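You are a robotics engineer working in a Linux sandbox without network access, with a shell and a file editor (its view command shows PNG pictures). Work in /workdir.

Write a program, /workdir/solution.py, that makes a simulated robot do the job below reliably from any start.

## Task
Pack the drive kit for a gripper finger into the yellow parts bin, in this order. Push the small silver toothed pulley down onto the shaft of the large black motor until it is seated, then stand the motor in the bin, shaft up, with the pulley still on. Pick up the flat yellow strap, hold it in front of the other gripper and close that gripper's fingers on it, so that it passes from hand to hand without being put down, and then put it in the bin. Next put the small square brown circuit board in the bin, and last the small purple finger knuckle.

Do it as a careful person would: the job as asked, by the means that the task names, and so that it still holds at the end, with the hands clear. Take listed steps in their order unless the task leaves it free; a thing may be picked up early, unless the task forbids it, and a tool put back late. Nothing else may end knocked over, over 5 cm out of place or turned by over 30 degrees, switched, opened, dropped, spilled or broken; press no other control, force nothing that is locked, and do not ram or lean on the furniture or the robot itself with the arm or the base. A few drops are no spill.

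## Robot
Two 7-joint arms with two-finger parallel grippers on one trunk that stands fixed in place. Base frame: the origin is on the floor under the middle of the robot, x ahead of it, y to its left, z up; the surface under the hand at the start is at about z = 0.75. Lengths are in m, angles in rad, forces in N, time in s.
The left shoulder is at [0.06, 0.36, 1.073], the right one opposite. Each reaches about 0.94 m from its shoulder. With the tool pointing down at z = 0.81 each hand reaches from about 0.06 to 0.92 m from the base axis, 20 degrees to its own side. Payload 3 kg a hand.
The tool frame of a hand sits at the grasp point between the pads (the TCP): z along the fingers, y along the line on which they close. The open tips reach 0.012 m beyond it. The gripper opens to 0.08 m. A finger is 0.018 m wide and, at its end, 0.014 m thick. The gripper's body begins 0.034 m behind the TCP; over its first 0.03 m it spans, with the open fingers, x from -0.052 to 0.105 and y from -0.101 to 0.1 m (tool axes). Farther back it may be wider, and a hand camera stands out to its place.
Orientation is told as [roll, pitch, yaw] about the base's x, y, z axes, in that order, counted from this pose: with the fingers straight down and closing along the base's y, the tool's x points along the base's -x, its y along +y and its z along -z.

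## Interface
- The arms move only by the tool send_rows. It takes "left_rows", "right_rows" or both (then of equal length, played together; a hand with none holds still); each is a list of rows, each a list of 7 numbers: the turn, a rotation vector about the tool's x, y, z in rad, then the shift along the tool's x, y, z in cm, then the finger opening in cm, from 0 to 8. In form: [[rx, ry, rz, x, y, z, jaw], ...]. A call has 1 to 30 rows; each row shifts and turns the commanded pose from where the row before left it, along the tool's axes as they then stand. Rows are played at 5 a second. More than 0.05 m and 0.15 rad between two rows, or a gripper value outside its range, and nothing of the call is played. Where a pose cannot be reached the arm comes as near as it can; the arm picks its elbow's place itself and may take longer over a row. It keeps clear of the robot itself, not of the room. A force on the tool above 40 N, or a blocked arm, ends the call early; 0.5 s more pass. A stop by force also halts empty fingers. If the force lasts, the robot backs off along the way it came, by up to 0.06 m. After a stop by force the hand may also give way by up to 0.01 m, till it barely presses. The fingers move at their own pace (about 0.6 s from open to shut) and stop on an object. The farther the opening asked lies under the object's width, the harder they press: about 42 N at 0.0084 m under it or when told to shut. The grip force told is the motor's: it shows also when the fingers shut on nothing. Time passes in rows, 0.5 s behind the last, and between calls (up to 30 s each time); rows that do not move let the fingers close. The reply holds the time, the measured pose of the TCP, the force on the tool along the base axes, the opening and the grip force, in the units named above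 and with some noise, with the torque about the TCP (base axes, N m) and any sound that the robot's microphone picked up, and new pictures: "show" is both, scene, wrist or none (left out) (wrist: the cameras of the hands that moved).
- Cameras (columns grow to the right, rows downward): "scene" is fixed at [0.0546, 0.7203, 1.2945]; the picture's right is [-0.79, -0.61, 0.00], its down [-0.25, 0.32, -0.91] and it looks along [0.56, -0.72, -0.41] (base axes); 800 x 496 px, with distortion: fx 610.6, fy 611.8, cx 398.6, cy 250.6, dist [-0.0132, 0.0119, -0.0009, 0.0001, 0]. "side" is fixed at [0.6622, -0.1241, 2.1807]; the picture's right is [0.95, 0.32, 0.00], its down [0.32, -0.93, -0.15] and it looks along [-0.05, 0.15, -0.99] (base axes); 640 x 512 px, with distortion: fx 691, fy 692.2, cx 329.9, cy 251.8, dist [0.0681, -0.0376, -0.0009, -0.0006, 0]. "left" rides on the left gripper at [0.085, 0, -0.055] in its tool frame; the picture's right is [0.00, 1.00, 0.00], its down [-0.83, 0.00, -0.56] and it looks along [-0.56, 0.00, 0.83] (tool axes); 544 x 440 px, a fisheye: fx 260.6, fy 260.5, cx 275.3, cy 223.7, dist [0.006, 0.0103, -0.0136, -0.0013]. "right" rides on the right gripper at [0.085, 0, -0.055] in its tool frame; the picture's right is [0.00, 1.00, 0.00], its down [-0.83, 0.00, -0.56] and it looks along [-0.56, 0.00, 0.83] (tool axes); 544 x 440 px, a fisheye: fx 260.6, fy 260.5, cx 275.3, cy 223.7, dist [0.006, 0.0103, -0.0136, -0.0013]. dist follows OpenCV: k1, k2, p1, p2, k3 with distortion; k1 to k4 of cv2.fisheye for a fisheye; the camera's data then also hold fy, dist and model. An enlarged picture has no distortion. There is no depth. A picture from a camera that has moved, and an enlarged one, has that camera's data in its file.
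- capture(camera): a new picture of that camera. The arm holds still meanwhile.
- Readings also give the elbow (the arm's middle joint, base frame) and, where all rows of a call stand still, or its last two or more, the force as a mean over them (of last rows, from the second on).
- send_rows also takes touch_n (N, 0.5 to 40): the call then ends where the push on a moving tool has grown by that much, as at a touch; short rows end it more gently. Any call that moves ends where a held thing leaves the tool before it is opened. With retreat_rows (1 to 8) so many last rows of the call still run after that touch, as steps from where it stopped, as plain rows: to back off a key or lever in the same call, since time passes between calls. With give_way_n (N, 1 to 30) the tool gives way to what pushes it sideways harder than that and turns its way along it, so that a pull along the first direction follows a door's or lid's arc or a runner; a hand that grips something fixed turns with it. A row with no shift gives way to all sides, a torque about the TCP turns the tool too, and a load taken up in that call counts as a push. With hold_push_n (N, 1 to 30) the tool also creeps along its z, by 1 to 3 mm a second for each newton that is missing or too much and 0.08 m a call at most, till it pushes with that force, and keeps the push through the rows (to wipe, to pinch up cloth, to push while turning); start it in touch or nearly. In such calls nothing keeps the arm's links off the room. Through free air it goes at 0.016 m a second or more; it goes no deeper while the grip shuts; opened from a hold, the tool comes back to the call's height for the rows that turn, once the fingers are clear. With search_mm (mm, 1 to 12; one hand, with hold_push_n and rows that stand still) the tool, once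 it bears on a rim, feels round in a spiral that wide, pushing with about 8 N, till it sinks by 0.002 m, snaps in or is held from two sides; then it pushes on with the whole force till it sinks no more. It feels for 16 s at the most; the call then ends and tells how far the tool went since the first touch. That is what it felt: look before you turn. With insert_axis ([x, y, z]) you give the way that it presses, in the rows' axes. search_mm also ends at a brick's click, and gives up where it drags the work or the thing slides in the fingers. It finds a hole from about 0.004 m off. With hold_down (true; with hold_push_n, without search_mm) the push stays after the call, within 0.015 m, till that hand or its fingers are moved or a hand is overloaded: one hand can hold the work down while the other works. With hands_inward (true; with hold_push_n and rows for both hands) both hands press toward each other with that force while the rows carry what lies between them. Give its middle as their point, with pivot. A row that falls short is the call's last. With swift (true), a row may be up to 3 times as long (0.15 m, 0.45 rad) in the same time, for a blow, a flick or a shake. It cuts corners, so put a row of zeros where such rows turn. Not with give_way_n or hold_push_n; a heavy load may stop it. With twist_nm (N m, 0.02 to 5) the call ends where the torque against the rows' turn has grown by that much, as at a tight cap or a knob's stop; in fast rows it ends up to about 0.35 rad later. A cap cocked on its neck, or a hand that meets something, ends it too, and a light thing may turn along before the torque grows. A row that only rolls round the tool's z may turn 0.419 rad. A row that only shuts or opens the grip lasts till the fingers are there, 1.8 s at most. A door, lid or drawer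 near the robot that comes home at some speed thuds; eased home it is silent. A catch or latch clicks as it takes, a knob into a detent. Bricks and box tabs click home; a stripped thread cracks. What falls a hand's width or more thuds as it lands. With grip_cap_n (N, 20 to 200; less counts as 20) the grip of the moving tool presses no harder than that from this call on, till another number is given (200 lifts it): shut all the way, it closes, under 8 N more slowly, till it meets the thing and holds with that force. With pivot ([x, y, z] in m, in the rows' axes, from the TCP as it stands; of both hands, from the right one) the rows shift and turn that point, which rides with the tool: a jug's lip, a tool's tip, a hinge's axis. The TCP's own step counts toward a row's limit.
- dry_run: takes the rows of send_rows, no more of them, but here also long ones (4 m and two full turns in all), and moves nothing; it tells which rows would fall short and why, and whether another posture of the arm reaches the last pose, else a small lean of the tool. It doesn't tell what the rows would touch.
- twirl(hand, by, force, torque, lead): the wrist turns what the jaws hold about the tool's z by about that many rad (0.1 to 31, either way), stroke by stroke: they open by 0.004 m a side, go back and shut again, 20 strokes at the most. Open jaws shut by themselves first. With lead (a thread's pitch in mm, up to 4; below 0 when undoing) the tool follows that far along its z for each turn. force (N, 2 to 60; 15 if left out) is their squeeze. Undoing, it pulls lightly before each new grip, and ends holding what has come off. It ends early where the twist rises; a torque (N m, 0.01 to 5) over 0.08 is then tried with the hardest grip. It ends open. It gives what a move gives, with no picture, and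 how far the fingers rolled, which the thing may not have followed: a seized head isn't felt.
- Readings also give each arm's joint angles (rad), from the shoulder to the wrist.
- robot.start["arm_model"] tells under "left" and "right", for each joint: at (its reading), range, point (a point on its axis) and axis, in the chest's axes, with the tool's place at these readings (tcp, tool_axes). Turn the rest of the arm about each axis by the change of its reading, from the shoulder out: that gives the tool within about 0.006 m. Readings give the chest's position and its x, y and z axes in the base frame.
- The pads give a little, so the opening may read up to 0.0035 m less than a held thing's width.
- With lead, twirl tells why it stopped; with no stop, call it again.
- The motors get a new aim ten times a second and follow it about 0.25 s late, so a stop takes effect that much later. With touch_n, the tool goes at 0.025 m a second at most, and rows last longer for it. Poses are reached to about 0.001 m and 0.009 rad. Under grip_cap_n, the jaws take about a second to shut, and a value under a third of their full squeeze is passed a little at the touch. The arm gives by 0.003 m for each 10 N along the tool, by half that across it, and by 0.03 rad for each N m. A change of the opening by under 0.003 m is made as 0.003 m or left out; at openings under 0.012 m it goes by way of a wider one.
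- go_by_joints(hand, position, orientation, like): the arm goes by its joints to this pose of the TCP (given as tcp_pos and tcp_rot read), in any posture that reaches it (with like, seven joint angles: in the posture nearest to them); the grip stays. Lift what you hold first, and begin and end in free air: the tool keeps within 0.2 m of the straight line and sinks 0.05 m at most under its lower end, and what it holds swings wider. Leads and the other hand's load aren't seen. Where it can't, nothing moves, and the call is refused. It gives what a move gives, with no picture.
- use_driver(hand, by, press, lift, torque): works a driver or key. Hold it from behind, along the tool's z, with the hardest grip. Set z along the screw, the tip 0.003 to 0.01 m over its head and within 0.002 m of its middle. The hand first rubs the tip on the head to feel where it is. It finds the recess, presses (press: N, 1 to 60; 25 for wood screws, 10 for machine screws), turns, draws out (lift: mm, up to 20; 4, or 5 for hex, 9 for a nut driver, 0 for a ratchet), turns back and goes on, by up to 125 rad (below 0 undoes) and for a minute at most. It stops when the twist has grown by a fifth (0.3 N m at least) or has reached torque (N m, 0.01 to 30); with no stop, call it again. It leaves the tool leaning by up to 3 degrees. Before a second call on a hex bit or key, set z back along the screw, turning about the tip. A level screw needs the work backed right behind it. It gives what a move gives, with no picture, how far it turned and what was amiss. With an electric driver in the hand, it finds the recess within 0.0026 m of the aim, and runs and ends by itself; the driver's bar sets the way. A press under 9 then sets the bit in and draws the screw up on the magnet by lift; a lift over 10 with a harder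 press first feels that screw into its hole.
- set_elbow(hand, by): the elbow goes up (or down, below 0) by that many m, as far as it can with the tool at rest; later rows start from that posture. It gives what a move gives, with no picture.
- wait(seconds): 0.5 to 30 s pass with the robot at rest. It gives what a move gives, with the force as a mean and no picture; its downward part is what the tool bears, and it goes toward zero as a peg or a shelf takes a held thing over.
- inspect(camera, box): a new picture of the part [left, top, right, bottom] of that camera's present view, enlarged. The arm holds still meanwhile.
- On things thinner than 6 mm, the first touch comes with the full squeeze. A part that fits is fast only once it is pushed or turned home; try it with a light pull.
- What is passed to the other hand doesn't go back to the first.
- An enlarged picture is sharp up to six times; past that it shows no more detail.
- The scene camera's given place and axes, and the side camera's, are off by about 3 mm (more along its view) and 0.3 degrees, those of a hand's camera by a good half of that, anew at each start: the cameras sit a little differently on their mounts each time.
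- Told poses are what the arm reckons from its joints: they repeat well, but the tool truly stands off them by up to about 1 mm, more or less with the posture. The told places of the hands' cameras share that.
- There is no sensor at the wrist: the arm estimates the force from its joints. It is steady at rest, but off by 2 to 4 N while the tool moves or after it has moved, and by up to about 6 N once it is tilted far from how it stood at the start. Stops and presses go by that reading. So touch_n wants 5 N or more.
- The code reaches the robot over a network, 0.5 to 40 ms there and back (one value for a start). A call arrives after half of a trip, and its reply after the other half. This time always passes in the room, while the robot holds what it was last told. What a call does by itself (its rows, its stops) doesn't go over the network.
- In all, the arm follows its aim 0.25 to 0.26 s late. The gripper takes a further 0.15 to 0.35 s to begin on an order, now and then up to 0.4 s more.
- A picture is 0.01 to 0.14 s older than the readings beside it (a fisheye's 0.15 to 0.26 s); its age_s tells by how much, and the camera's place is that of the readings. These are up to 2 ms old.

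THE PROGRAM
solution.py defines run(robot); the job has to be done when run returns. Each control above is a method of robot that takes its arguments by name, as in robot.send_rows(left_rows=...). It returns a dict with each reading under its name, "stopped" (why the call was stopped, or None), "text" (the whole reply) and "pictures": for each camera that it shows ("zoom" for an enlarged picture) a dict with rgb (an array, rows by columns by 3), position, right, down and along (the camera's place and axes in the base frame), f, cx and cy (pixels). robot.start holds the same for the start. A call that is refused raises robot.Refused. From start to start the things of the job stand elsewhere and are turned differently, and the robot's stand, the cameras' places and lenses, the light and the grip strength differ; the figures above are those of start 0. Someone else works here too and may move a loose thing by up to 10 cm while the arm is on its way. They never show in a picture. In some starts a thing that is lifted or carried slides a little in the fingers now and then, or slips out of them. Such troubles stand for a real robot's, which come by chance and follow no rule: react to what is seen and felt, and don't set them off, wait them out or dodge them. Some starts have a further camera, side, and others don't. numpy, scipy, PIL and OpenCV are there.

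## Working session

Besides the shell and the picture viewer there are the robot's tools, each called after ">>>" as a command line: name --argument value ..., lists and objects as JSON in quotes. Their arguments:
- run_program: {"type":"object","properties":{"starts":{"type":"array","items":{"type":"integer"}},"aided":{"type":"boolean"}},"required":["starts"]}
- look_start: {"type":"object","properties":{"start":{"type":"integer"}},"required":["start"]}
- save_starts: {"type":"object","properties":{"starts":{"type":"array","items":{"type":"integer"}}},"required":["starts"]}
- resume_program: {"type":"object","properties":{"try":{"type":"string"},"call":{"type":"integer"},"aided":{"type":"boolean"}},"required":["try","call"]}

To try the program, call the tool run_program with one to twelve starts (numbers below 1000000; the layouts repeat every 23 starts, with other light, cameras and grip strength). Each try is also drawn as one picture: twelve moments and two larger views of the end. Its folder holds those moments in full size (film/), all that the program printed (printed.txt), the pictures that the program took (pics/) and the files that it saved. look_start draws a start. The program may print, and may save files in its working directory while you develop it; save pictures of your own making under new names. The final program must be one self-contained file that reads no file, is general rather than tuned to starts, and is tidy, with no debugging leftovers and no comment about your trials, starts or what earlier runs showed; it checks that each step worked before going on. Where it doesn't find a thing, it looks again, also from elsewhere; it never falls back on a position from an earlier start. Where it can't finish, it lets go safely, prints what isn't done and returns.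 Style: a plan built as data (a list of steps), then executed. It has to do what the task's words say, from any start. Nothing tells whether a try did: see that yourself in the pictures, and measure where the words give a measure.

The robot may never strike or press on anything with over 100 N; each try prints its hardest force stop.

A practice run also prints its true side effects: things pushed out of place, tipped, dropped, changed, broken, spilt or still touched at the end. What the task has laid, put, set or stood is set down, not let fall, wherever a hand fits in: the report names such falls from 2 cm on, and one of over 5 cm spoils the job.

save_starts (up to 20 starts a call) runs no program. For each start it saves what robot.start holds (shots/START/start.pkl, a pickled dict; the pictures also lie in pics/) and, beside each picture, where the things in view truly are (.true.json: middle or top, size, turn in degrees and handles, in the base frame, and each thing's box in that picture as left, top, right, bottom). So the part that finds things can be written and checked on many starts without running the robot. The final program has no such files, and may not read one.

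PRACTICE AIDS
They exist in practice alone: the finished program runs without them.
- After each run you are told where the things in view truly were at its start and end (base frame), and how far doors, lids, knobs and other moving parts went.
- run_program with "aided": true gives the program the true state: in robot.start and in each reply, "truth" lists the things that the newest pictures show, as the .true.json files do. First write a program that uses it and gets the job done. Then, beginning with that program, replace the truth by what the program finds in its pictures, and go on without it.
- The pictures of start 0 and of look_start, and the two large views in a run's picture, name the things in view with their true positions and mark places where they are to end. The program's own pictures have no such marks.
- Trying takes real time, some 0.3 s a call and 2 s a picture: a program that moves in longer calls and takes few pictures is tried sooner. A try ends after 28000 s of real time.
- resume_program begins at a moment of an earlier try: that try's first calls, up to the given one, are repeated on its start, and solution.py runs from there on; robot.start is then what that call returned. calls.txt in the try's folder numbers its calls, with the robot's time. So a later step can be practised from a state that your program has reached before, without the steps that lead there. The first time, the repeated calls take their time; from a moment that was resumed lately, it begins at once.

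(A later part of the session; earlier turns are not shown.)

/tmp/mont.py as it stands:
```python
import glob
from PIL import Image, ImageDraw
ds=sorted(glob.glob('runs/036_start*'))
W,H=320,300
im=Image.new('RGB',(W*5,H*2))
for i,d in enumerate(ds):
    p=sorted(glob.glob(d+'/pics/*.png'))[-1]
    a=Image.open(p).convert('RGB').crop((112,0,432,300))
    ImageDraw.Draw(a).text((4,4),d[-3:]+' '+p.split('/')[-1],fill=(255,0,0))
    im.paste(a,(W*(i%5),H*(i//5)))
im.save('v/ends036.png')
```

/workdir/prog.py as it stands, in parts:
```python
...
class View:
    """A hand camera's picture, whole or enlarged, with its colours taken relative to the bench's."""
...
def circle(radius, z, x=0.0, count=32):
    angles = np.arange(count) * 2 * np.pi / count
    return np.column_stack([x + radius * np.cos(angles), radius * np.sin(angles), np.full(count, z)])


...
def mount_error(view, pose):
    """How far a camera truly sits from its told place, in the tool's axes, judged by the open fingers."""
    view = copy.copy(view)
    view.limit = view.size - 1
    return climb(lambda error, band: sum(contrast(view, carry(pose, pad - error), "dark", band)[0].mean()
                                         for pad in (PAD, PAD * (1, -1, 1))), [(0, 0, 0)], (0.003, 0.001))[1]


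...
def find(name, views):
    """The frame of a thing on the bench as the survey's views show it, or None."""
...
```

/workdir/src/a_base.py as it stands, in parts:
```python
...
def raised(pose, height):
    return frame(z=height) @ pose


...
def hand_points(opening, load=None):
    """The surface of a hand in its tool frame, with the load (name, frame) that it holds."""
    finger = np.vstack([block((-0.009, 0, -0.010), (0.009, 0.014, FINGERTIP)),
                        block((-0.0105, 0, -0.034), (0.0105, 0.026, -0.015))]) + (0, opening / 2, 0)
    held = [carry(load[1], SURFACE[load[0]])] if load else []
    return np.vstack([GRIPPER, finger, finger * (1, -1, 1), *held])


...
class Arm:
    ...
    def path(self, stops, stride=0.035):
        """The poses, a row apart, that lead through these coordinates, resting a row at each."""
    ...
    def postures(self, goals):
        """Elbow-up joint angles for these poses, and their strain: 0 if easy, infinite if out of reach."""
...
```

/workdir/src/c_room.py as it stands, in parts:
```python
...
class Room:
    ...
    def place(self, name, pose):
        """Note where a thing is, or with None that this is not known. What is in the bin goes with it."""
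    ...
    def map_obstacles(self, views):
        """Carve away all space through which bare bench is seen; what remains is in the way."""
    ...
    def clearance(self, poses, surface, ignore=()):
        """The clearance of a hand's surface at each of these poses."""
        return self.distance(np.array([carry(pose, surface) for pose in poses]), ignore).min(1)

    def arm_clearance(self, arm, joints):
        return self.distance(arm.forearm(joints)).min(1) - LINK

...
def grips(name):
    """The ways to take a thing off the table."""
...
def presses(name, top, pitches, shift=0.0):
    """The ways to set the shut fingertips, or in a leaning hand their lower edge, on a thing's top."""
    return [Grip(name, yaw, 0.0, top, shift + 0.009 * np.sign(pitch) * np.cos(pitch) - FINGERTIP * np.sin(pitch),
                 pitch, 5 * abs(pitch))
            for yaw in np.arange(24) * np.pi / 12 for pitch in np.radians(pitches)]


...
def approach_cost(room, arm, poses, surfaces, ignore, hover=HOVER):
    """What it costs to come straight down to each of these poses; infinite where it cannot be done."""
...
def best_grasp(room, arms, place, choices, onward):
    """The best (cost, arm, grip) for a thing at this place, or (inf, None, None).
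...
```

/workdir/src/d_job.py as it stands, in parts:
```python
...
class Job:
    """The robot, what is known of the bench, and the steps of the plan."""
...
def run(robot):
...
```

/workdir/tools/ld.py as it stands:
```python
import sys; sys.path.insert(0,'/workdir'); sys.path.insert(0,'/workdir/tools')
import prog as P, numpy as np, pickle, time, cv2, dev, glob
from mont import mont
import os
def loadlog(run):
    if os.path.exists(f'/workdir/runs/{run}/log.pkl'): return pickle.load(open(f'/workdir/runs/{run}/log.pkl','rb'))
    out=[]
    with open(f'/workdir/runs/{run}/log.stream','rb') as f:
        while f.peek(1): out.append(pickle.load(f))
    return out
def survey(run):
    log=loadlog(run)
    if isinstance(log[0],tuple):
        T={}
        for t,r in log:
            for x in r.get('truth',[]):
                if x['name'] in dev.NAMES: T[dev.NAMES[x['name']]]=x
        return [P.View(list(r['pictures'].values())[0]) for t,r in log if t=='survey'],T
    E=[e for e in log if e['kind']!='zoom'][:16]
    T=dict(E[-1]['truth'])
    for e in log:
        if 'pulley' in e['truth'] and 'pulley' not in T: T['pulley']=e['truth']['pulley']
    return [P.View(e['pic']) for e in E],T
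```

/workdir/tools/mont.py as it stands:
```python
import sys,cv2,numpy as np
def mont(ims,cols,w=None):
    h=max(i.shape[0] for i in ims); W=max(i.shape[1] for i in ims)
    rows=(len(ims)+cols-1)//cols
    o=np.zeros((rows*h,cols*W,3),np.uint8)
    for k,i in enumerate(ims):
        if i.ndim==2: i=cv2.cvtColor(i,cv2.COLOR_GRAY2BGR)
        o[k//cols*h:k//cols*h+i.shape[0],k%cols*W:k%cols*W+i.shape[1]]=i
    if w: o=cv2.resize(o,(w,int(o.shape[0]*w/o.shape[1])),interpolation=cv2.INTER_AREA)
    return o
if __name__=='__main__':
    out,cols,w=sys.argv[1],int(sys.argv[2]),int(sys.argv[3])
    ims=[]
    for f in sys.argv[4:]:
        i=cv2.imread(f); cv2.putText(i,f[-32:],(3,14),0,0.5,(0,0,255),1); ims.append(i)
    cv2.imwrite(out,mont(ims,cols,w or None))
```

View /workdir/v/ends036.png

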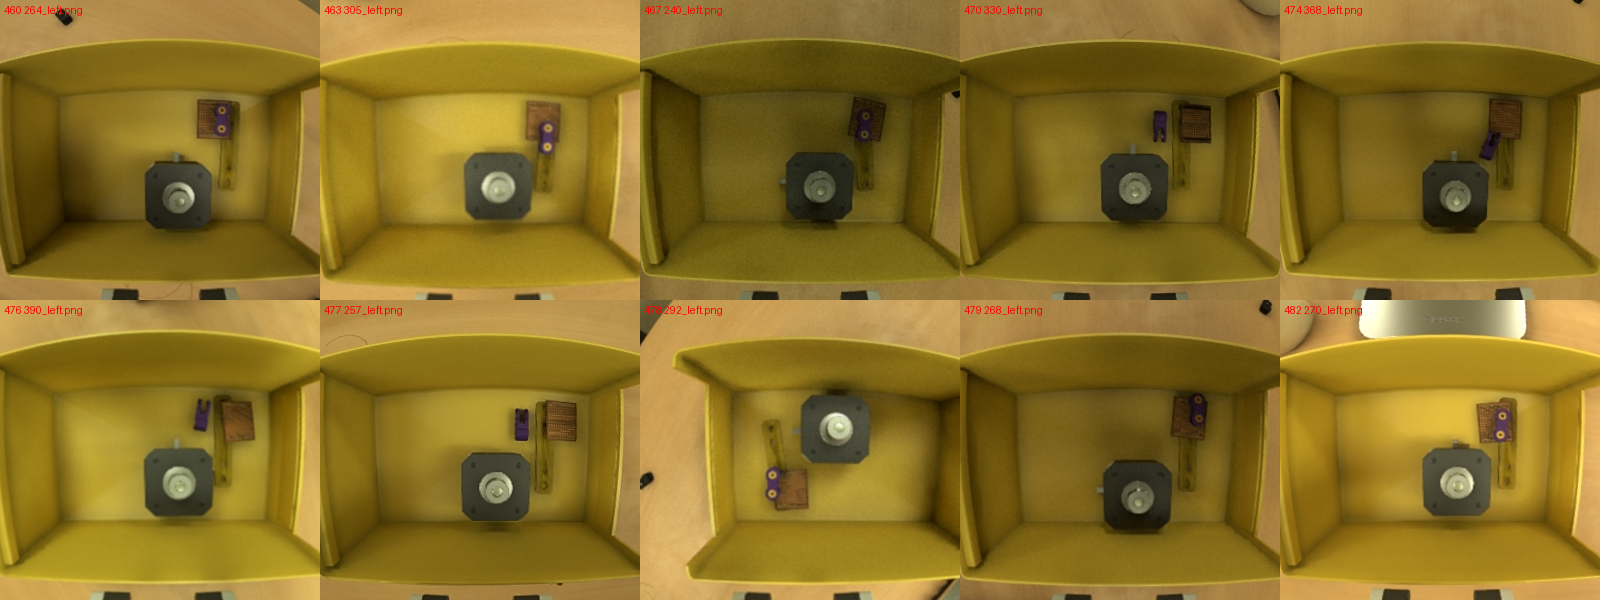

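```bash
cd /workdir; cat tools/redo.py | head -80; echo ------; cat tools/dev.py | head -120; echo -----; cat v/dev.json; cat build.sh
```

```text
"""helpers: rebuild a Job's room from a run's log"""
import sys; sys.path.insert(0,'/workdir/tools')
from ld import *
np.set_printoptions(suppress=True,precision=3,linewidth=170)
def rebuild(run,n):
    log=loadlog(run)
    s=int(run.split('start')[1])
    class R: start=pickle.load(open(f'/workdir/shots/{s%23}/start.pkl','rb'))
    j=P.Job(R)
    E=[e for e in log if e['tag']=='survey'][:16]; later=[e for e in log if e['tag']!='survey'][0]
    V=[P.View(e['pic'],later['tint'][e['cam']],e['arms'][e['cam']]['pose'][:3,:3]@later['mount'][e['cam']]) for e in E]
    for name in P.SIZE: j.room.place(name,P.find(name,V))
    j.room.map_obstacles(V)
    e=[e for e in log if e['n']<=n][-1]; j.room.things=dict(e['things'])
    T=pickle.load(open(f'/workdir/runs/{run}/trace.pkl','rb'))
    for t in T[:n]:
        for a in j.arms: a.note(t['rep'])
    for a in j.arms: a.load=e['arms'][a.name]['load']
    return j,log,V
------
"""Development harness: logs pictures with truth; optionally replaces perception by truth."""
import sys, pickle, time, importlib, traceback
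import numpy as np
sys.path.insert(0,'/workdir')
NAMES={'large stepper motor':'motor','parts bin':'bin','yellow motor strap':'strap','brown prototype board':'board','small purple finger knuckle':'knuckle','toothed pulley':'pulley','large stepper motor shaft':'shaft'}
class Spy:
    def __init__(s,robot):
        s.r=robot; s.start=robot.start; s.Refused=robot.Refused; s.truth={}; s.log=[]; s.trace=[]; s.tag=''; s.t=0; s.job=None; s.n=0; s.boom={}; s.drop={}; s.travelling=False; s.watch=False; s.absorb(robot.start); s.fresh=set()
    def keep(s,e):
        with open('log.stream','ab') as f: pickle.dump(e,f)
    def inject(s,kw):
        '''practice only: drop a carried thing at a random row of its way'''
        for a in s.job.arms:
            rows=kw.get(a.name+'_rows')
            if not(rows and a.load and a.load[0] in s.drop and s.travelling and len(kw)==1): continue
            n=a.load[0]; s.drop[n]-=len(rows)
            if s.drop[n]>0: continue
            k=max(0,len(rows)+s.drop.pop(n)-1); rows=[list(r) for r in rows[:k+4]]
            while len(rows)<k+4: rows.append([0]*7)
            for r in rows[k:]: r[6]=min(8,a.width*100+1)
            s.r.send_rows(**{a.name+'_rows':rows}); s.r.send_rows(**{a.name+'_rows':[[0,0,-0,0,0,-1,rows[-1][6]]]})
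            rep=s.r.send_rows(**{a.name+'_rows':[[0]*7]}); rep['stopped']='the held thing left the tool (injected)'
            print('DROP',n,np.round(rep[a.name+'_tcp_pos'],3)); return rep
    def absorb(s,rep):
        s.fresh=set()
        for t in rep.get('truth',[]):
            if 'now' in t and 'shaft' not in t['name'] and abs(s.boom.setdefault(t['name'],t['now'])-t['now'])>.05: s.boom[t['name']]=t['now']; print('BOOM',t['name'],t['now'])
            if t['name'] in NAMES:
                n=NAMES[t['name']]; old=s.truth.get(n); s.truth[n]=t; s.fresh.add(n)
                held=s.job and (s.job.holder(n) or (n in('pulley','shaft') and s.job.holder('motor')))
                if old and not held and s.job and n in s.job.room.things and np.linalg.norm(np.subtract(old['centre'],t['centre']))>0.004 and np.linalg.norm(s.job.room.things[n][:2,3]-t['centre'][:2])>0.012:
                    print(f'{n} is at',t['centre'],t.get('yaw'),t.get('tilt'),'was',old['centre'])
    def __getattr__(s,name):
        f=getattr(s.r,name)
        def call(**kw):
            rep=(name=='send_rows' and s.inject(kw)) or f(**kw)
            if s.watch and name=='send_rows' and 'right_rows' in kw: s.absorb(s.r.capture(camera='scene'))
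            s.n+=1; s.t=rep.get('time_s',s.t)
            if rep.get('stopped') and 'as was asked' not in rep['stopped'] and 'bears again' not in rep['stopped'] or rep.get('heard') not in(None,'snap'): print((rep.get('stopped') or '')[:130],rep.get('heard') or '')
            if 'truth' in rep: s.absorb(rep)
            s.trace.append(dict(n=s.n,t=s.t,call=name,rows=len(kw.get('left_rows') or kw.get('right_rows') or []),rep={k:v for k,v in rep.items() if k not in('pictures','truth')},truth={n:s.truth[n] for n in s.fresh},loads={a.name:a.load for a in s.job.arms}))
            if rep.get('pictures'):
                k,p=list(rep['pictures'].items())[0]
                j=s.job
                s.keep(dict(tag=s.tag,n=s.n,cam=kw.get('camera'),kind=k,pic=p,truth={n:s.truth[n] for n in s.truth},fresh=set(s.fresh),t=s.t,
                    arms={a.name:dict(pose=a.pose,load=a.load,width=a.width) for a in j.arms},things=dict(j.room.things),tint={a.name:a.tint for a in j.arms},mount={a.name:a.mount for a in j.arms}))
            return rep
        return call
def true_pose(P,T,n):
    t=T[n]; c=np.array(t['centre']); yaw=np.radians(t.get('yaw',0))
    if n=='motor' : c[:2]-=0.0045*np.array([np.cos(yaw),np.sin(yaw)])
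    if n=='motor' and 'shaft' in T and np.linalg.norm(c[:2]-T['shaft']['centre'][:2])<.003: c[:2]=(c[:2]+T['shaft']['centre'][:2])/2
    z=t['foot_top_z'][0] if 'foot_top_z' in t else .75
    return P.frame(c[0],c[1],z,yaw=yaw)
def run(robot,until=None):
    import prog as P
    spy=Spy(robot); J=P.Job
    init=J.__init__
    def __init__(self,r): init(self,r); spy.job=self
    J.__init__=__init__
    def err(n,pose):
        if n=='lying pulley' and 'pulley' in spy.truth: return f"lying{np.round((pose[:2,3]-spy.truth['pulley']['centre'][:2])*1000,1)} yaw {np.degrees(P.yaw_of(pose)):.0f} tilt {spy.truth['pulley']['tilt']}"
        if n not in spy.truth: return '?'
        t=true_pose(P,spy.truth,n); d=pose[:3,:3].T@(pose-t)[:3,3]*0+(pose-t)[:3,3]*1000; per=360/P.SYMMETRY[n] if n!='bin' else 360
        a=(np.degrees(P.yaw_of(pose)-P.yaw_of(t))+per/2)%per-per/2
        return f'{n}[{d[0]:.1f} {d[1]:.1f} {a:.0f}]'
    for m in ('look','look_at_load','survey','seen_in_bin','put_in_bin','thread','let_go','make_reachable'):
        def wrap(f,m=m):
            def g(self,*a,**k):
                old=spy.tag; spy.tag={'look':lambda:'look '+a[1],'seen_in_bin':lambda:'check '+a[0],'put_in_bin':lambda:'look bin','look_at_load':lambda:'load '+a[0].load[0]}.get(m,lambda:m)()
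                try:
                    n0=spy.n; t0=spy.t; before=a[0].load if m in('look_at_load','let_go') else None
                    if m=='let_go' and before and before[0] not in('pulley',) and self.room.in_bin(before[0]):
                        print('   release',before[0],a[0].name,'centre',round(P.carry(a[0].pose@before[1],(0,0,P.SIZE[before[0]][2]/2))[2]*1000-754-P.SIZE[before[0]][2]*500))
                    r=f(self,*a,**k)
                    if spy.truth and m=='survey': print('   survey',*[err(n,p) for n,p in self.room.things.items()])
                    if m=='survey' and any(n not in self.room.things and not self.holder(n) for n in self.loose): print('survey found only',list(self.room.things))
                    if spy.truth and m=='look': print('      ',a[0].name,err(a[1],self.room.things[a[1]]))
                    if m=='look_at_load':
                        n,h=a[0].load; mid=(0,0,P.SIZE[n][2]/2); c=P.carry(h,mid)*1000; d=P.grip_depth(a[0].load)*1000
                        e=np.round(c-P.carry(P.inverse(a[0].pose),spy.truth[n]['centre'])*1000,1) if n in spy.truth else ''
                        print('      ' if d>3 and h is not before[1] else 'LOAD',n,a[0].name[0],'unclear'*(h is before[1]),np.round(c,1),f'tilt {np.degrees(np.arctan2(h[0,2],-h[2,2])):.0f} depth {d:.1f} moved',np.round(c-P.carry(before[1],mid)*1000,1),'err',e)
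                    if m=='make_reachable': print('SHIFT',a[0],r,round(float(a[3]),1))
                    if m=='thread': print('      ' if r else 'THREAD','thread',r,f'{spy.n-n0} calls {spy.t-t0:.0f}s',np.round((P.inverse(a[1])@a[0].pose)[:3,3]*1000,1))
                    if m=='seen_in_bin' and not r: print('NOT SEEN',a[0])
                    return r
                finally: spy.tag=old
            return g
        setattr(J,m,wrap(getattr(J,m)))
    import os, json
    start=int(os.getcwd().split('start')[-1].split('_')[0]); cfg=json.load(open('/workdir/v/dev.json')); rng=np.random.default_rng(start)
    spy.watch=start in cfg.get('watch',[])
    if start>=cfg.get('drop_from',1e9): spy.drop={n:int(rng.integers(1,k)) for n,k in cfg['drop'].items()}
    tr=J.travel
    def travel(self,*a,**k):
        old=spy.travelling; spy.travelling=True
        try: return tr(self,*a,**k)
        finally: spy.travelling=old
    J.travel=travel
    dr=J.drag
    def drag(self,arm,touch):
        p=self.room.things[touch.name]; dr(self,arm,touch); print('DRAG',touch.name,np.round(p[:2,3],3),'->',np.round(self.room.things[touch.name][:2,3],3),'pitch',round(np.degrees(touch.style[3])),spy.truth.get(touch.name,{}).get('centre'))
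    J.drag=drag
    if str(start) in cfg.get('pre',{}):
        import pre; P.PLAN.insert(cfg['pre'][str(start)][0],('pre','pre',())); J.pre=lambda self:getattr(pre,cfg['pre'][str(start)][1])(P,self,spy,*cfg['pre'][str(start)][2:])
    if until: del P.PLAN[until:]
    import builtins; full=open('full.txt','w',buffering=1)
    def pr(*a,**k):
        t=' '.join(map(str,a)); full.write(f'[{spy.t:.0f}s #{spy.n}] {t}\n')
        if not t.startswith(('done','   ')): builtins.print(f'#{spy.n}',t.strip())
    P.print=pr; globals()['print']=pr
    t0=time.time(); c0=time.process_time()
    try: P.run(spy)
    except Exception: traceback.print_exc(file=sys.stdout)
    finally:
        pickle.dump(spy.trace,open('trace.pkl','wb')); print(f'sim {spy.t:.0f}s real {time.time()-t0:.0f}s cpu {time.process_time()-c0:.0f}s {__import__("resource").getrusage(0).ru_maxrss//1024}MB')
-----
{"watch":[224,229],"drop_from":100000,"drop":{},"pre":{}}
#!/bin/sh
# usage: build.sh dev|final [until]
cd /workdir; cat src/a_base.py src/b_view.py src/c_room.py src/d_job.py > prog.py
case $1 in
 final) cp prog.py solution.py;;
 dev) printf 'import sys\nsys.path.insert(0,"/workdir/tools")\nimport dev\ndef run(robot): dev.run(robot,until=%s)\n' ${2:-None} > solution.py;;
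esac
```

```bash
cd /workdir; cut -c1-170 runs/036_start476/calls.txt | awk 'NR>=48 && NR<=225' | grep -v -E 'wait|capture' | head -120
```

```text
48 86.0 s send_rows
49 87.1 s send_rows
50 91.4 s send_rows
51 93.5 s send_rows
52 94.6 s send_rows
53 95.9 s send_rows
56 96.9 s inspect
57 101.2 s send_rows
60 102.3 s inspect
63 103.4 s inspect
64 105.5 s send_rows
65 107.4 s send_rows
66 110.1 s send_rows
67 111.0 s send_rows
68 112.5 s send_rows
71 113.6 s inspect
72 120.4 s send_rows
73 122.3 s go_by_joints
74 124.0 s send_rows
75 126.2 s send_rows
80 131.3 s send_rows
85 135.8 s send_rows
90 142.9 s send_rows
95 147.1 s send_rows
100 152.8 s send_rows
105 156.7 s send_rows
110 162.3 s send_rows
115 176.1 s send_rows
116 178.8 s send_rows
117 180.6 s send_rows
118 182.9 s send_rows
123 188.0 s send_rows
128 192.3 s send_rows
133 199.5 s send_rows
138 203.6 s send_rows
143 209.4 s send_rows
148 213.3 s send_rows
153 218.8 s send_rows
158 232.9 s send_rows
159 238.2 s send_rows
162 239.3 s inspect
163 240.9 s send_rows
164 241.8 s send_rows
165 246.1 s send_rows
166 248.0 s send_rows
167 251.7 s send_rows
168 253.4 s send_rows
169 254.7 s send_rows
170 271.6 s send_rows
173 272.6 s inspect
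174 273.8 s send_rows
175 274.7 s send_rows
176 279.0 s send_rows
177 281.1 s send_rows
178 282.7 s send_rows
179 284.0 s send_rows
180 287.2 s send_rows
181 288.2 s send_rows
182 290.1 s send_rows
183 292.2 s send_rows
184 293.1 s send_rows
185 294.8 s send_rows
186 301.3 s send_rows
187 306.1 s send_rows
190 307.2 s inspect
191 309.1 s send_rows
192 310.0 s send_rows
193 314.3 s send_rows
194 316.4 s send_rows
195 318.3 s send_rows
196 319.6 s send_rows
197 322.8 s send_rows
200 327.6 s send_rows
201 329.7 s send_rows
202 331.8 s send_rows
207 337.1 s send_rows
212 341.6 s send_rows
217 348.8 s send_rows
222 352.9 s send_rows
```

View /workdir/runs/036_start476/film.png

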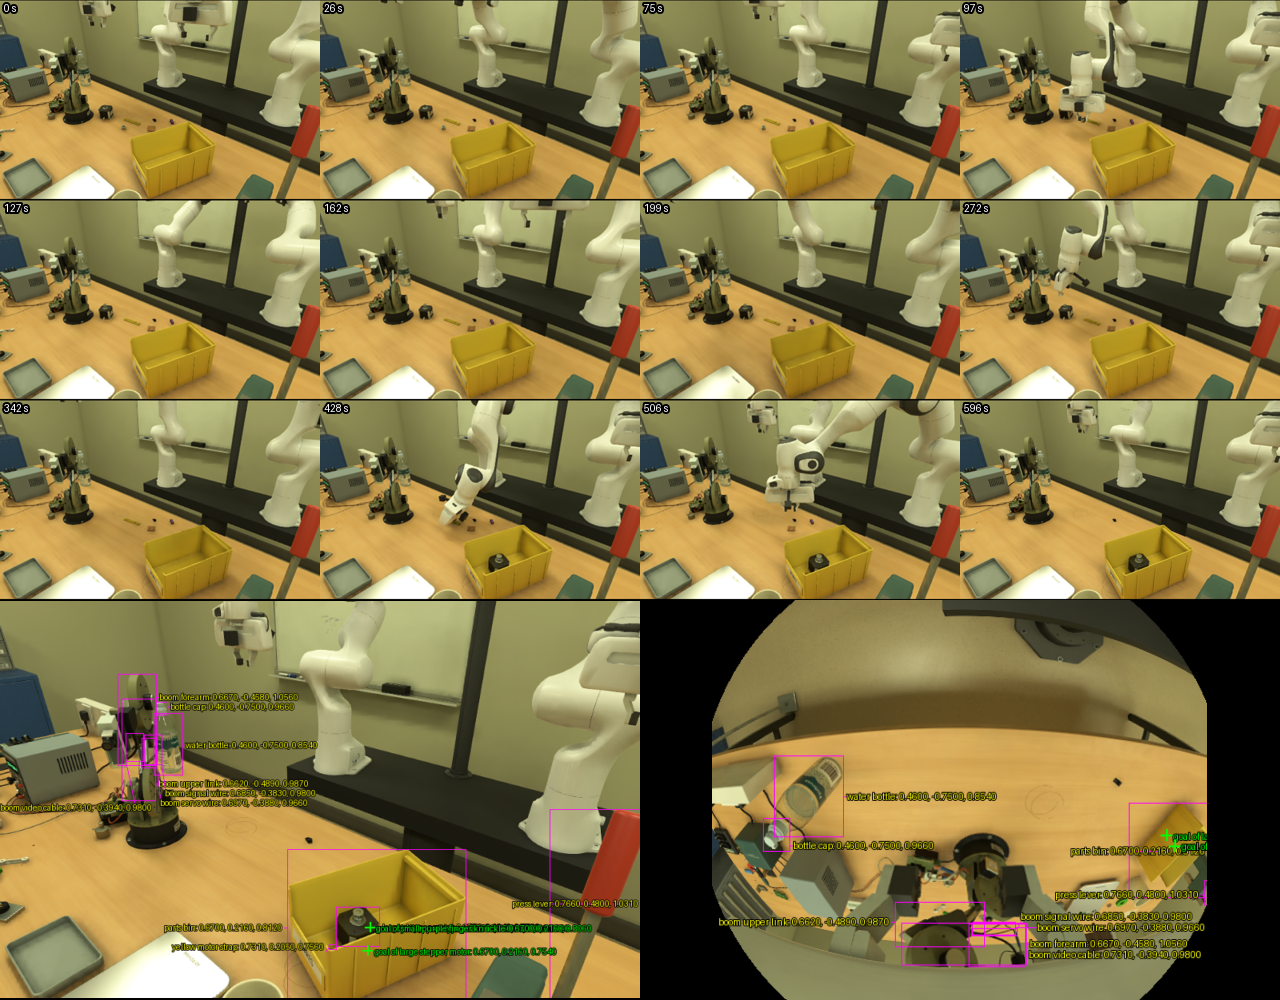

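```bash
cd /workdir; cat tools/ld.py; cat runs/036_start476/pics/004_left.json; echo; ls runs/036_start476/pics/*.png | sed 's/.*\///' | tr '\n' ' '; echo; cat tools/mock.py
```

```text
import sys; sys.path.insert(0,'/workdir'); sys.path.insert(0,'/workdir/tools')
import prog as P, numpy as np, pickle, time, cv2, dev, glob
from mont import mont
import os
def loadlog(run):
    if os.path.exists(f'/workdir/runs/{run}/log.pkl'): return pickle.load(open(f'/workdir/runs/{run}/log.pkl','rb'))
    out=[]
    with open(f'/workdir/runs/{run}/log.stream','rb') as f:
        while f.peek(1): out.append(pickle.load(f))
    return out
def survey(run):
    log=loadlog(run)
    if isinstance(log[0],tuple):
        T={}
        for t,r in log:
            for x in r.get('truth',[]):
                if x['name'] in dev.NAMES: T[dev.NAMES[x['name']]]=x
        return [P.View(list(r['pictures'].values())[0]) for t,r in log if t=='survey'],T
    E=[e for e in log if e['kind']!='zoom'][:16]
    T=dict(E[-1]['truth'])
    for e in log:
        if 'pulley' in e['truth'] and 'pulley' not in T: T['pulley']=e['truth']['pulley']
    return [P.View(e['pic']) for e in E],T
{"position": [0.275, 0.1993, 1.3353], "right": [0.0008, 1.0, -0.0033], "down": [0.828, 0.0012, 0.5607], "along": [0.5607, -0.0031, -0.828], "f": 260.6, "cx": 275.3, "cy": 223.7, "fy": 260.5, "dist": [0.006, 0.0103, -0.0136, -0.0013], "model": "fisheye", "age_s": 0.174}
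000_left.png 000_right.png 000_scene.png 000_side.png 004_left.png 007_right.png 010_left.png 013_right.png 016_left.png 018_right.png 022_left.png 024_right.png 028_left.png 030_right.png 034_left.png 036_right.png 039_left.png 041_right.png 045_left.png 047_right.png 054_right.png 055_zoom.png 066_right.png 067_zoom.png 071_right.png 072_zoom.png 074_right.png 075_zoom.png 083_right.png 084_zoom.png 092_left.png 094_right.png 097_left.png 099_right.png 103_left.png 105_right.png 109_left.png 111_right.png 114_left.png 116_right.png 120_left.png 122_right.png 125_left.png 127_right.png 131_left.png 133_right.png 140_left.png 142_right.png 146_left.png 148_right.png 151_left.png 153_right.png 157_left.png 159_right.png 162_left.png 164_right.png 168_left.png 170_right.png 173_left.png 175_right.png 178_left.png 180_right.png 185_right.png 186_zoom.png 198_right.png 199_zoom.png 217_left.png 218_zoom.png 228_left.png 233_left.png 235_right.png 238_left.png 240_right.png 244_left.png 246_right.png 249_left.png 251_right.png 254_left.png 256_right.png 260_left.png 262_right.png 265_left.png 267_right.png 270_left.png 272_right.png 277_left.png 285_left.png 286_zoom.png 291_right.png 292_zoom.png 304_right.png 305_zoom.png 310_right.png 311_zoom.png 323_left.png 333_left.png 334_zoom.png 338_left.png 339_zoom.png 350_left.png 351_zoom.png 355_left.png 364_left.png 367_left.png 368_zoom.png 377_left.png 378_zoom.png 381_left.png 390_left.png 
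"""Kinematic mock: runs the plan on every layout with true places and a shifted real obstacle map."""
import sys; sys.path.insert(0,'/workdir/tools')
from ld import *
from summ import truth
import warnings; warnings.simplefilter('ignore')
import os, io, contextlib, traceback
from scipy import ndimage
Rot=P.Rotation
if not os.path.exists('/workdir/v/gap.npy'):
    V,T=survey('010_start107')
    class R: start=pickle.load(open('/workdir/shots/0/start.pkl','rb'))
    j=P.Job(R); j.find_all(V); j.room.map_obstacles(V); np.save('/workdir/v/gap.npy',j.room.gap)
GAP=np.load('/workdir/v/gap.npy')
for f in('bin_stays','shows_pulley_on','shows_strap_at','shows_colour_in'): setattr(P,f,lambda *a:True)
P.refine=lambda n,v,g,b:(1,g); P.shows_upside_down=lambda *a:False
NEAR=.39
class Mock:
    class Refused(Exception): pass
    def __init__(s,st):
        s.start=st; s.a={n:P.Arm(n,st) for n in('left','right')}; s.t=0; s.expect=.02; s.job=None; s.mins={}; s.step=''; s.calls=0; s.w={'left':.08,'right':.08}
    def reply(s,**k):
        r=dict(stopped=None,text='',time_s=s.t,**k)
        for n,a in s.a.items():
            r[n+'_tcp_pos']=a.pose[:3,3]; r[n+'_tcp_rot']=Rot.from_matrix((a.pose@P.FINGERS_DOWN)[:3,:3]).as_euler('xyz'); r[n+'_joint angles']=a.joints; r[n+'_grip_width']=s.w[n]; r[n+'_force']=[0,0,0]
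        return r
    def send_rows(s,left_rows=None,right_rows=None,**kw):
        s.calls+=1; out={}
        for n,rows in(('left',left_rows),('right',right_rows)):
            if not rows: continue
            a=s.a[n]; assert len(rows)<=30
            for r in rows:
                assert np.linalg.norm(r[:3])<=.15 and np.linalg.norm(r[3:6])<=5 and 0<=r[6]<=8,r
                S=np.eye(4); S[:3,:3]=Rot.from_rotvec(r[:3]).as_matrix(); S[:3,3]=np.array(r[3:6])/100
                a.pose=a.pose@S; q,ok=a.solve(a.joints[None],a.pose[None],4); a.joints=q[0]
                if not ok[0]: print('  !! unreachable',n,np.round(a.pose[:3,3],3),np.round(a.joints,2))
                s.t+=.2
                if s.job and s.job.surveys:
                    o=s.a['left' if n=='right' else 'right']; pts=P.carry(a.pose,P.GRIPPER[::5]); op=P.carry(o.pose,P.GRIPPER[::3]); room=P.Room.__new__(P.Room); room.__dict__.update(s.job.room.__dict__,things={})
                    from scipy import spatial
                    hi=pts[pts[:,2]>.9]; st=s.step
                    for k,v in(('hand',spatial.KDTree(op).query(pts,distance_upper_bound=.1)[0].min()),('boom',min(room.distance(hi).min() if len(hi) else 1,room.arm_clearance(a,a.joints[None])[0]+.01))):
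                        if v<s.mins.get(k,(1,))[0]: s.mins[k]=(v,st,n[0],np.round(a.pose[:3,3],2).tolist())
            if kw.get('touch_n')==28: out['heard']='snap'
            s.w[n]=r[6]/100 if r[6] else (s.w[n] if s.job.arms[n=='right'].load else s.expect-.001)
        s.t+=.5
        return s.reply(**out)
    def go_by_joints(s,hand,position,orientation,like):
        a=s.a[hand]; a.joints=np.array(like); a.pose=a.forward(a.joints[None])[2][0]; print('  reset',hand); return s.reply()
def trial(layout,seed=None,verbose=False):
    T=truth(layout); T={dev.NAMES[k]:v for k,v in T.items() if k in dev.NAMES}|{'head':T['camera head']}
    shift=np.array(T['head']['centre'][:2])-(.793,-.314)
    things={n:dev.true_pose(P,T,n) for n in P.SIZE if n in T}; LY=os.environ.get('LYING'); things['pulley']=P.frame(.630+shift[0],-.150+shift[1],.75)
    m=Mock(pickle.load(open(f'/workdir/shots/{layout}/start.pkl','rb')))
    gap=ndimage.shift(GAP,(shift[0]/.008,shift[1]/.008,0),order=1,mode='nearest')
    note=''
    if seed is not None:
        rng=np.random.default_rng(seed); room=P.Room(); room.gap=gap; room.things=things
        for _ in range(100):
            n=rng.choice(['motor','pulley','strap','board','knuckle']); a=rng.uniform(0,6.3); d=rng.uniform(.04,.1)
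            new=P.frame(d*np.cos(a),d*np.sin(a))@things[n]@P.frame(yaw=rng.uniform(-.5,.5))
            if room.distance(P.carry(new,P.SURFACE[n]),(n,)).min()>.03 and np.abs(P.carry(P.inverse(things['bin']),new[:3,3])[:2]/(.075,.117)).max()>1 and new[0,3]>.42+shift[0]+.0: things[n]=new; note=f'moved {n} to {np.round(new[:2,3],3)}'; break
    if LY: things['lying pulley']=things.pop('pulley')@P.frame(yaw=np.random.default_rng(layout+(seed or 0)).uniform(0,6.3)); del P.PLAN[3:]
    class J(P.Job):
        def __init__(s,r):
            super().__init__(r); m.job=s
            if LY: s.loose^=set(P.PULLEYS)
        def survey(s):
            x,y,z,*_=P.SURVEY[-1]
            s.play({a:a.path([a.coordinates(P.tool(x,a.side*y,z))]) for a in s.arms}); s.room.gap=gap; s.room.near_edge=NEAR+shift[0]; s.surveys+=1; s.room.things.update({n:p for n,p in things.items() if n in s.loose and not s.holder(n) and n not in s.room.things})
        def look(s,*a): pass
        def hand_over(s,n): m.step='HO'; super().hand_over(n); m.step=''
        def look_at_load(s,*a): pass
        def view(s,*a): pass
        def enlarge(s,*a): pass
        def let_go(s,arm,o):
            if arm.load and s.room.in_bin(arm.load[0]):
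                name=arm.load[0]; fall=P.carry(arm.pose@arm.load[1],P.SURFACE[name])[:,2].mean()-.754-P.SURFACE[name][:,2].mean()
                L=P.inverse(s.room.things['bin'])@s.room.things[name]; print(f'  {name[:2]} {arm.name[0]} ({L[0,3]*1000:.0f},{L[1,3]*1000:.0f}) f{fall*1000:.0f}',end=';')
            super().let_go(arm,o)
        def shut_on(s,arm,grip):
            m.expect=grip.width
            if grip.name!='strap' or grip.style[1]==0:
                c=s.room.clearance([arm.pose],P.hand_points(grip.opening),(grip.name,))[0]
                if c<.008 or grip.style[3] or not grip.firm: print(f'  [{grip.name} clear {c*1000:.0f} pitch {np.degrees(grip.style[3]):.0f}{" weak"*(not grip.firm)}]',end='')
            return super().shut_on(arm,grip)
        def make_reachable(s,name,*a):
            r=super().make_reachable(name,*a); print('  RELAY' if r else '  stay',name,round(float(a[2])+P.DETOUR,1),np.round(s.room.things[name][:2,3],2) if r else '',end=''); return r
    old=P.Job; P.Job=J; buf=io.StringIO(); t0=time.time()
    try:
        with contextlib.redirect_stdout(buf):
            try: P.run(m)
            except Exception: traceback.print_exc(limit=-3,file=sys.stderr)
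    finally: P.Job=old
    txt=' '.join(l.split('done:')[0].split('push None')[0] if not l.startswith('NOT') else 'NOT DONE' for l in buf.getvalue().splitlines())
    print(layout,note,f'{m.t:.0f}s cpu {time.time()-t0:.0f}s',*[f'{k} {v[0]*1000:.0f} {v[1]} {v[2]} {v[3] if v[0]<.02 else ""}' for k,v in m.mins.items()],'|',' '.join(txt.replace('reset left','').replace('reset right','').split())[:420],flush=True)
if __name__=='__main__':
    seed=int(sys.argv[1])
    for l in map(int,sys.argv[2:]): trial(l,None if seed<0 else seed*100+l)
```

```bash
cd /workdir; cat > tools/frompics.py <<'E'
"""rebuild rooms from an unaided run's pictures"""
import sys; sys.path.insert(0,'/workdir/tools')
from ld import *
import json
from PIL import Image
np.set_printoptions(suppress=True,precision=3,linewidth=170)
def pic(p):
    d=json.load(open(p[:-4]+'.json')); d['rgb']=np.array(Image.open(p).convert('RGB')); return d
def toolpose(d):
    C=np.array([d['right'],d['down'],d['along']]).T; L=np.array([[0,1,0],[-.828,0,-.5607],[-.5607,0,.828]]).T
    R=P.Rotation.from_matrix(C@L.T).as_matrix(); T=np.eye(4); T[:3,:3]=R; T[:3,3]=np.array(d['position'])-R@(0.085,0,-0.055); return T
def rooms(run):
    ps=[p for p in sorted(glob.glob(f'/workdir/runs/{run}/pics/*.png')) if p.endswith(('left.png','right.png')) and '/000_' not in p]
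    ds=[(p,pic(p)) for p in ps]; groups=[]; i=0
    while i<len(ds):
        g=ds[i:i+16]
        if len(g)==16 and all(d['position'][2]>1.2 for _,d in g): groups.append(g); i+=16
        else: i+=1
    s=int(run.split('start')[1])
    class R: start=pickle.load(open(f'/workdir/shots/{s%23}/start.pkl','rb'))
    tint={}; mount={}; out=[]
    for g in groups:
        V=[]
        for side in('left','right'):
            vs=[(P.View(d,tint.get(side)),toolpose(d)) for p,d in g if p.endswith(side+'.png')]
            if side not in tint: tint[side]=np.median([v.tint for v,_ in vs],0); mount[side]=np.median([P.mount_error(v,t) for v,t in vs],0)
            for v,t in vs: v.position+=t[:3,:3]@mount[side]; V.append(v)
        j=P.Job(R)
        for n in P.SIZE:
            if n!='lying pulley' and not(out and n=='pulley'): j.room.place(n,P.find(n,V))
        j.room.map_obstacles(V); out.append(j)
    return out
if __name__=='__main__':
    js=rooms(sys.argv[1]); pickle.dump([(j.room.things,j.room.gap,j.room.near_edge) for j in js],open('/tmp/rooms.pkl','wb'))
    for j in js:
        print({n:np.round(p[:2,3],3).tolist() for n,p in j.room.things.items()})
        if 'motor' not in j.room.things: continue
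        m=j.room.things['motor']
        for pitch in (0,6,12,-12,18,24):
            ch=P.presses('motor',P.SEAT+.016,(pitch,)); poses=[m@g.pose for g in ch]
            res=[]
            for arm in j.arms:
                for hover in (.1,.08):
                    for op in (.018,):
                        c=P.approach_cost(j.room,arm,poses,[P.hand_points(op)]*len(poses),('motor',),hover); res.append(f'{arm.name[0]} h{hover} n{np.isfinite(c).sum()} min {c.min():.2f}')
            clear=[j.room.clearance([P.raised(p,h) for h in np.linspace(0,.1,6)],P.hand_points(.018),('motor',)).min() for p in poses]
            print('  pitch',pitch,*res,'best hand clearance',round(max(clear)*1000,1),sep=' | ')
        print('  motor grasp',P.best_grasp(j.room,j.arms,m,P.grips('motor'),None)[0])
E
OMP_NUM_THREADS=4 python tools/frompics.py 036_start476
```

```text
{'bin': [0.683, 0.163], 'motor': [0.614, -0.304], 'pulley': [0.63, -0.153], 'strap': [0.565, -0.169], 'board': [0.547, -0.057], 'knuckle': [0.445, -0.02]}
  pitch | 0 | l h0.1 n0 min inf | l h0.08 n0 min inf | r h0.1 n10 min 0.00 | r h0.08 n10 min 0.00 | best hand clearance | 28.0
  pitch | 6 | l h0.1 n0 min inf | l h0.08 n0 min inf | r h0.1 n10 min 0.03 | r h0.08 n10 min 0.04 | best hand clearance | 24.3
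  pitch | 12 | l h0.1 n0 min inf | l h0.08 n0 min inf | r h0.1 n7 min 0.01 | r h0.08 n6 min 0.00 | best hand clearance | 18.8
  pitch | -12 | l h0.1 n0 min inf | l h0.08 n0 min inf | r h0.1 n7 min 0.00 | r h0.08 n7 min 0.00 | best hand clearance | 45.5
  pitch | 18 | l h0.1 n0 min inf | l h0.08 n0 min inf | r h0.1 n9 min 0.00 | r h0.08 n9 min 0.00 | best hand clearance | 24.0
  pitch | 24 | l h0.1 n3 min 0.65 | l h0.08 n3 min 0.65 | r h0.1 n8 min 0.00 | r h0.08 n8 min 0.00 | best hand clearance | 29.4
  motor grasp 0.4
{'bin': [0.683, 0.163], 'motor': [0.613, -0.305], 'strap': [0.564, -0.169], 'board': [0.547, -0.058], 'knuckle': [0.445, -0.019]}
  pitch | 0 | l h0.1 n0 min inf | l h0.08 n0 min inf | r h0.1 n0 min inf | r h0.08 n0 min inf | best hand clearance | 15.7
  pitch | 6 | l h0.1 n0 min inf | l h0.08 n0 min inf | r h0.1 n0 min inf | r h0.08 n0 min inf | best hand clearance | 15.4
  pitch | 12 | l h0.1 n0 min inf | l h0.08 n0 min inf | r h0.1 n0 min inf | r h0.08 n0 min inf | best hand clearance | 20.7
  pitch | -12 | l h0.1 n0 min inf | l h0.08 n0 min inf | r h0.1 n0 min inf | r h0.08 n0 min inf | best hand clearance | 30.2
  pitch | 18 | l h0.1 n0 min inf | l h0.08 n0 min inf | r h0.1 n0 min inf | r h0.08 n1 min 1.91 | best hand clearance | 25.5
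  pitch | 24 | l h0.1 n3 min 0.68 | l h0.08 n3 min 0.68 | r h0.1 n0 min inf | r h0.08 n1 min 0.28 | best hand clearance | 30.5
  motor grasp inf
{'bin': [0.684, 0.163], 'motor': [0.614, -0.304], 'strap': [0.565, -0.169], 'board': [0.547, -0.057], 'knuckle': [0.445, -0.019]}
  pitch | 0 | l h0.1 n0 min inf | l h0.08 n0 min inf | r h0.1 n10 min 0.00 | r h0.08 n10 min 0.00 | best hand clearance | 27.9
  pitch | 6 | l h0.1 n0 min inf | l h0.08 n0 min inf | r h0.1 n10 min 0.03 | r h0.08 n10 min 0.04 | best hand clearance | 24.3
  pitch | 12 | l h0.1 n0 min inf | l h0.08 n0 min inf | r h0.1 n7 min 0.00 | r h0.08 n6 min 0.00 | best hand clearance | 22.7
  pitch | -12 | l h0.1 n0 min inf | l h0.08 n0 min inf | r h0.1 n7 min 0.00 | r h0.08 n7 min 0.00 | best hand clearance | 45.3
  pitch | 18 | l h0.1 n0 min inf | l h0.08 n0 min inf | r h0.1 n9 min 0.00 | r h0.08 n9 min 0.00 | best hand clearance | 27.5
  pitch | 24 | l h0.1 n3 min 0.66 | l h0.08 n3 min 0.66 | r h0.1 n8 min 0.00 | r h0.08 n8 min 0.00 | best hand clearance | 32.2
  motor grasp 0.4
{'bin': [0.67, 0.214], 'strap': [0.565, -0.169], 'board': [0.547, -0.057], 'knuckle': [0.445, -0.019]}
```

```bash
cd /workdir; cat > /tmp/t1.py <<'E'
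import sys; sys.path.insert(0,'/workdir/tools')
from frompics import *
R_=pickle.load(open('/tmp/rooms.pkl','rb'))
class R: start=pickle.load(open(f'/workdir/shots/{476%23}/start.pkl','rb'))
ims=[]
for k,(things,gap,edge) in enumerate(R_[:3]):
    j=P.Job(R); j.room.things=dict(things); j.room.things.pop('pulley',None); j.room.gap=gap; j.room.near_edge=edge
    m=j.room.things['motor']
    c,a,g=P.best_grasp(j.room,j.arms,m,P.presses('motor',P.SEAT+.016,(0,12,-12)),None); print(k,c,a and a.name)
    arm=j.arms[1]; ch=P.presses('motor',P.SEAT+.016,(0,)); poses=[m@g.pose for g in ch]
    for h in(0,.1):
        q,s=arm.postures([P.raised(p,h) for p in poses]); print('  links',h,np.round(j.room.arm_clearance(arm,q)*1000).astype(int))
    print('  hand',np.round([j.room.clearance([P.raised(p,h) for h in np.linspace(0,.1,6)],P.hand_points(.018),('motor',)).min()*1000 for p in poses]).astype(int))
    solid=gap<0; H=(solid*np.arange(1,59)).max(2)*4
    im=cv2.applyColorMap(H.astype(np.uint8),cv2.COLORMAP_TURBO); im=cv2.resize(im,None,fx=5,fy=5,interpolation=0)
    u=(m[:2,3]-j.room.CORNER[:2])/.008*5+2; cv2.circle(im,(int(u[1]),int(u[0])),18,(255,255,255),1); ims.append(im[:,:560])
cv2.imwrite('v/maps476.png',np.hstack(ims))
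E
OMP_NUM_THREADS=4 python /tmp/t1.py; python - <<'E'
from PIL import Image
import glob
ps=['083_right','084_zoom','071_right','185_right']
ims=[Image.open(f'/workdir/runs/036_start476/pics/{p}.png').convert('RGB').resize((400,330)) for p in ps]
o=Image.new('RGB',(1600,330))
for i,a in enumerate(ims): o.paste(a,(400*i,0))
o.save('/workdir/v/l476.png')
E
```

```text
0 0.4 right
  links 0 [46 46 46 46 47 47 47 47 47 47 47 47 46 36 52 47 47 47 47 47 46 46 46 46]
  links 0.1 [15 15 15 15 15 15 15 15 15 15 15 15 15  9 17 15 15 15 15 15 15 15 15 15]
  hand [-4 -4 -4 -1  8  9 -4 -4 -4 -1 17 -2 -4 -4 -4 -1  8 26 28 25 15 14 17 -2]
1 inf None
  links 0 [ -4  -4  -4  -4  -4  -4  -4  -4  -4  -4  -4  -4  -5 -11  -1  -4  -4  -4  -4  -4  -4  -4  -4  -4]
  links 0.1 [-50 -50 -50 -50 -50 -50 -50 -50 -50 -50 -50 -50 -50 -53 -48 -50 -50 -50 -50 -50 -50 -50 -50 -50]
  hand [-4 -4 -4 -1 11  7 -4 -4 -4  1 15 -4 -4 -4 -4 -1 11 16 10 12 11 10 15 -4]
2 0.4 right
  links 0 [46 46 46 46 46 46 46 47 47 47 47 47 46 36 52 47 47 46 46 46 46 46 46 46]
  links 0.1 [14 14 14 14 14 14 14 14 14 14 14 14 14  9 17 14 14 14 14 14 14 14 14 14]
  hand [-4 -4 -4  0  8  9 -4 -4 -4 -1 17 -2 -4 -4 -4  0  8 26 28 25 15 14 17 -2]
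```

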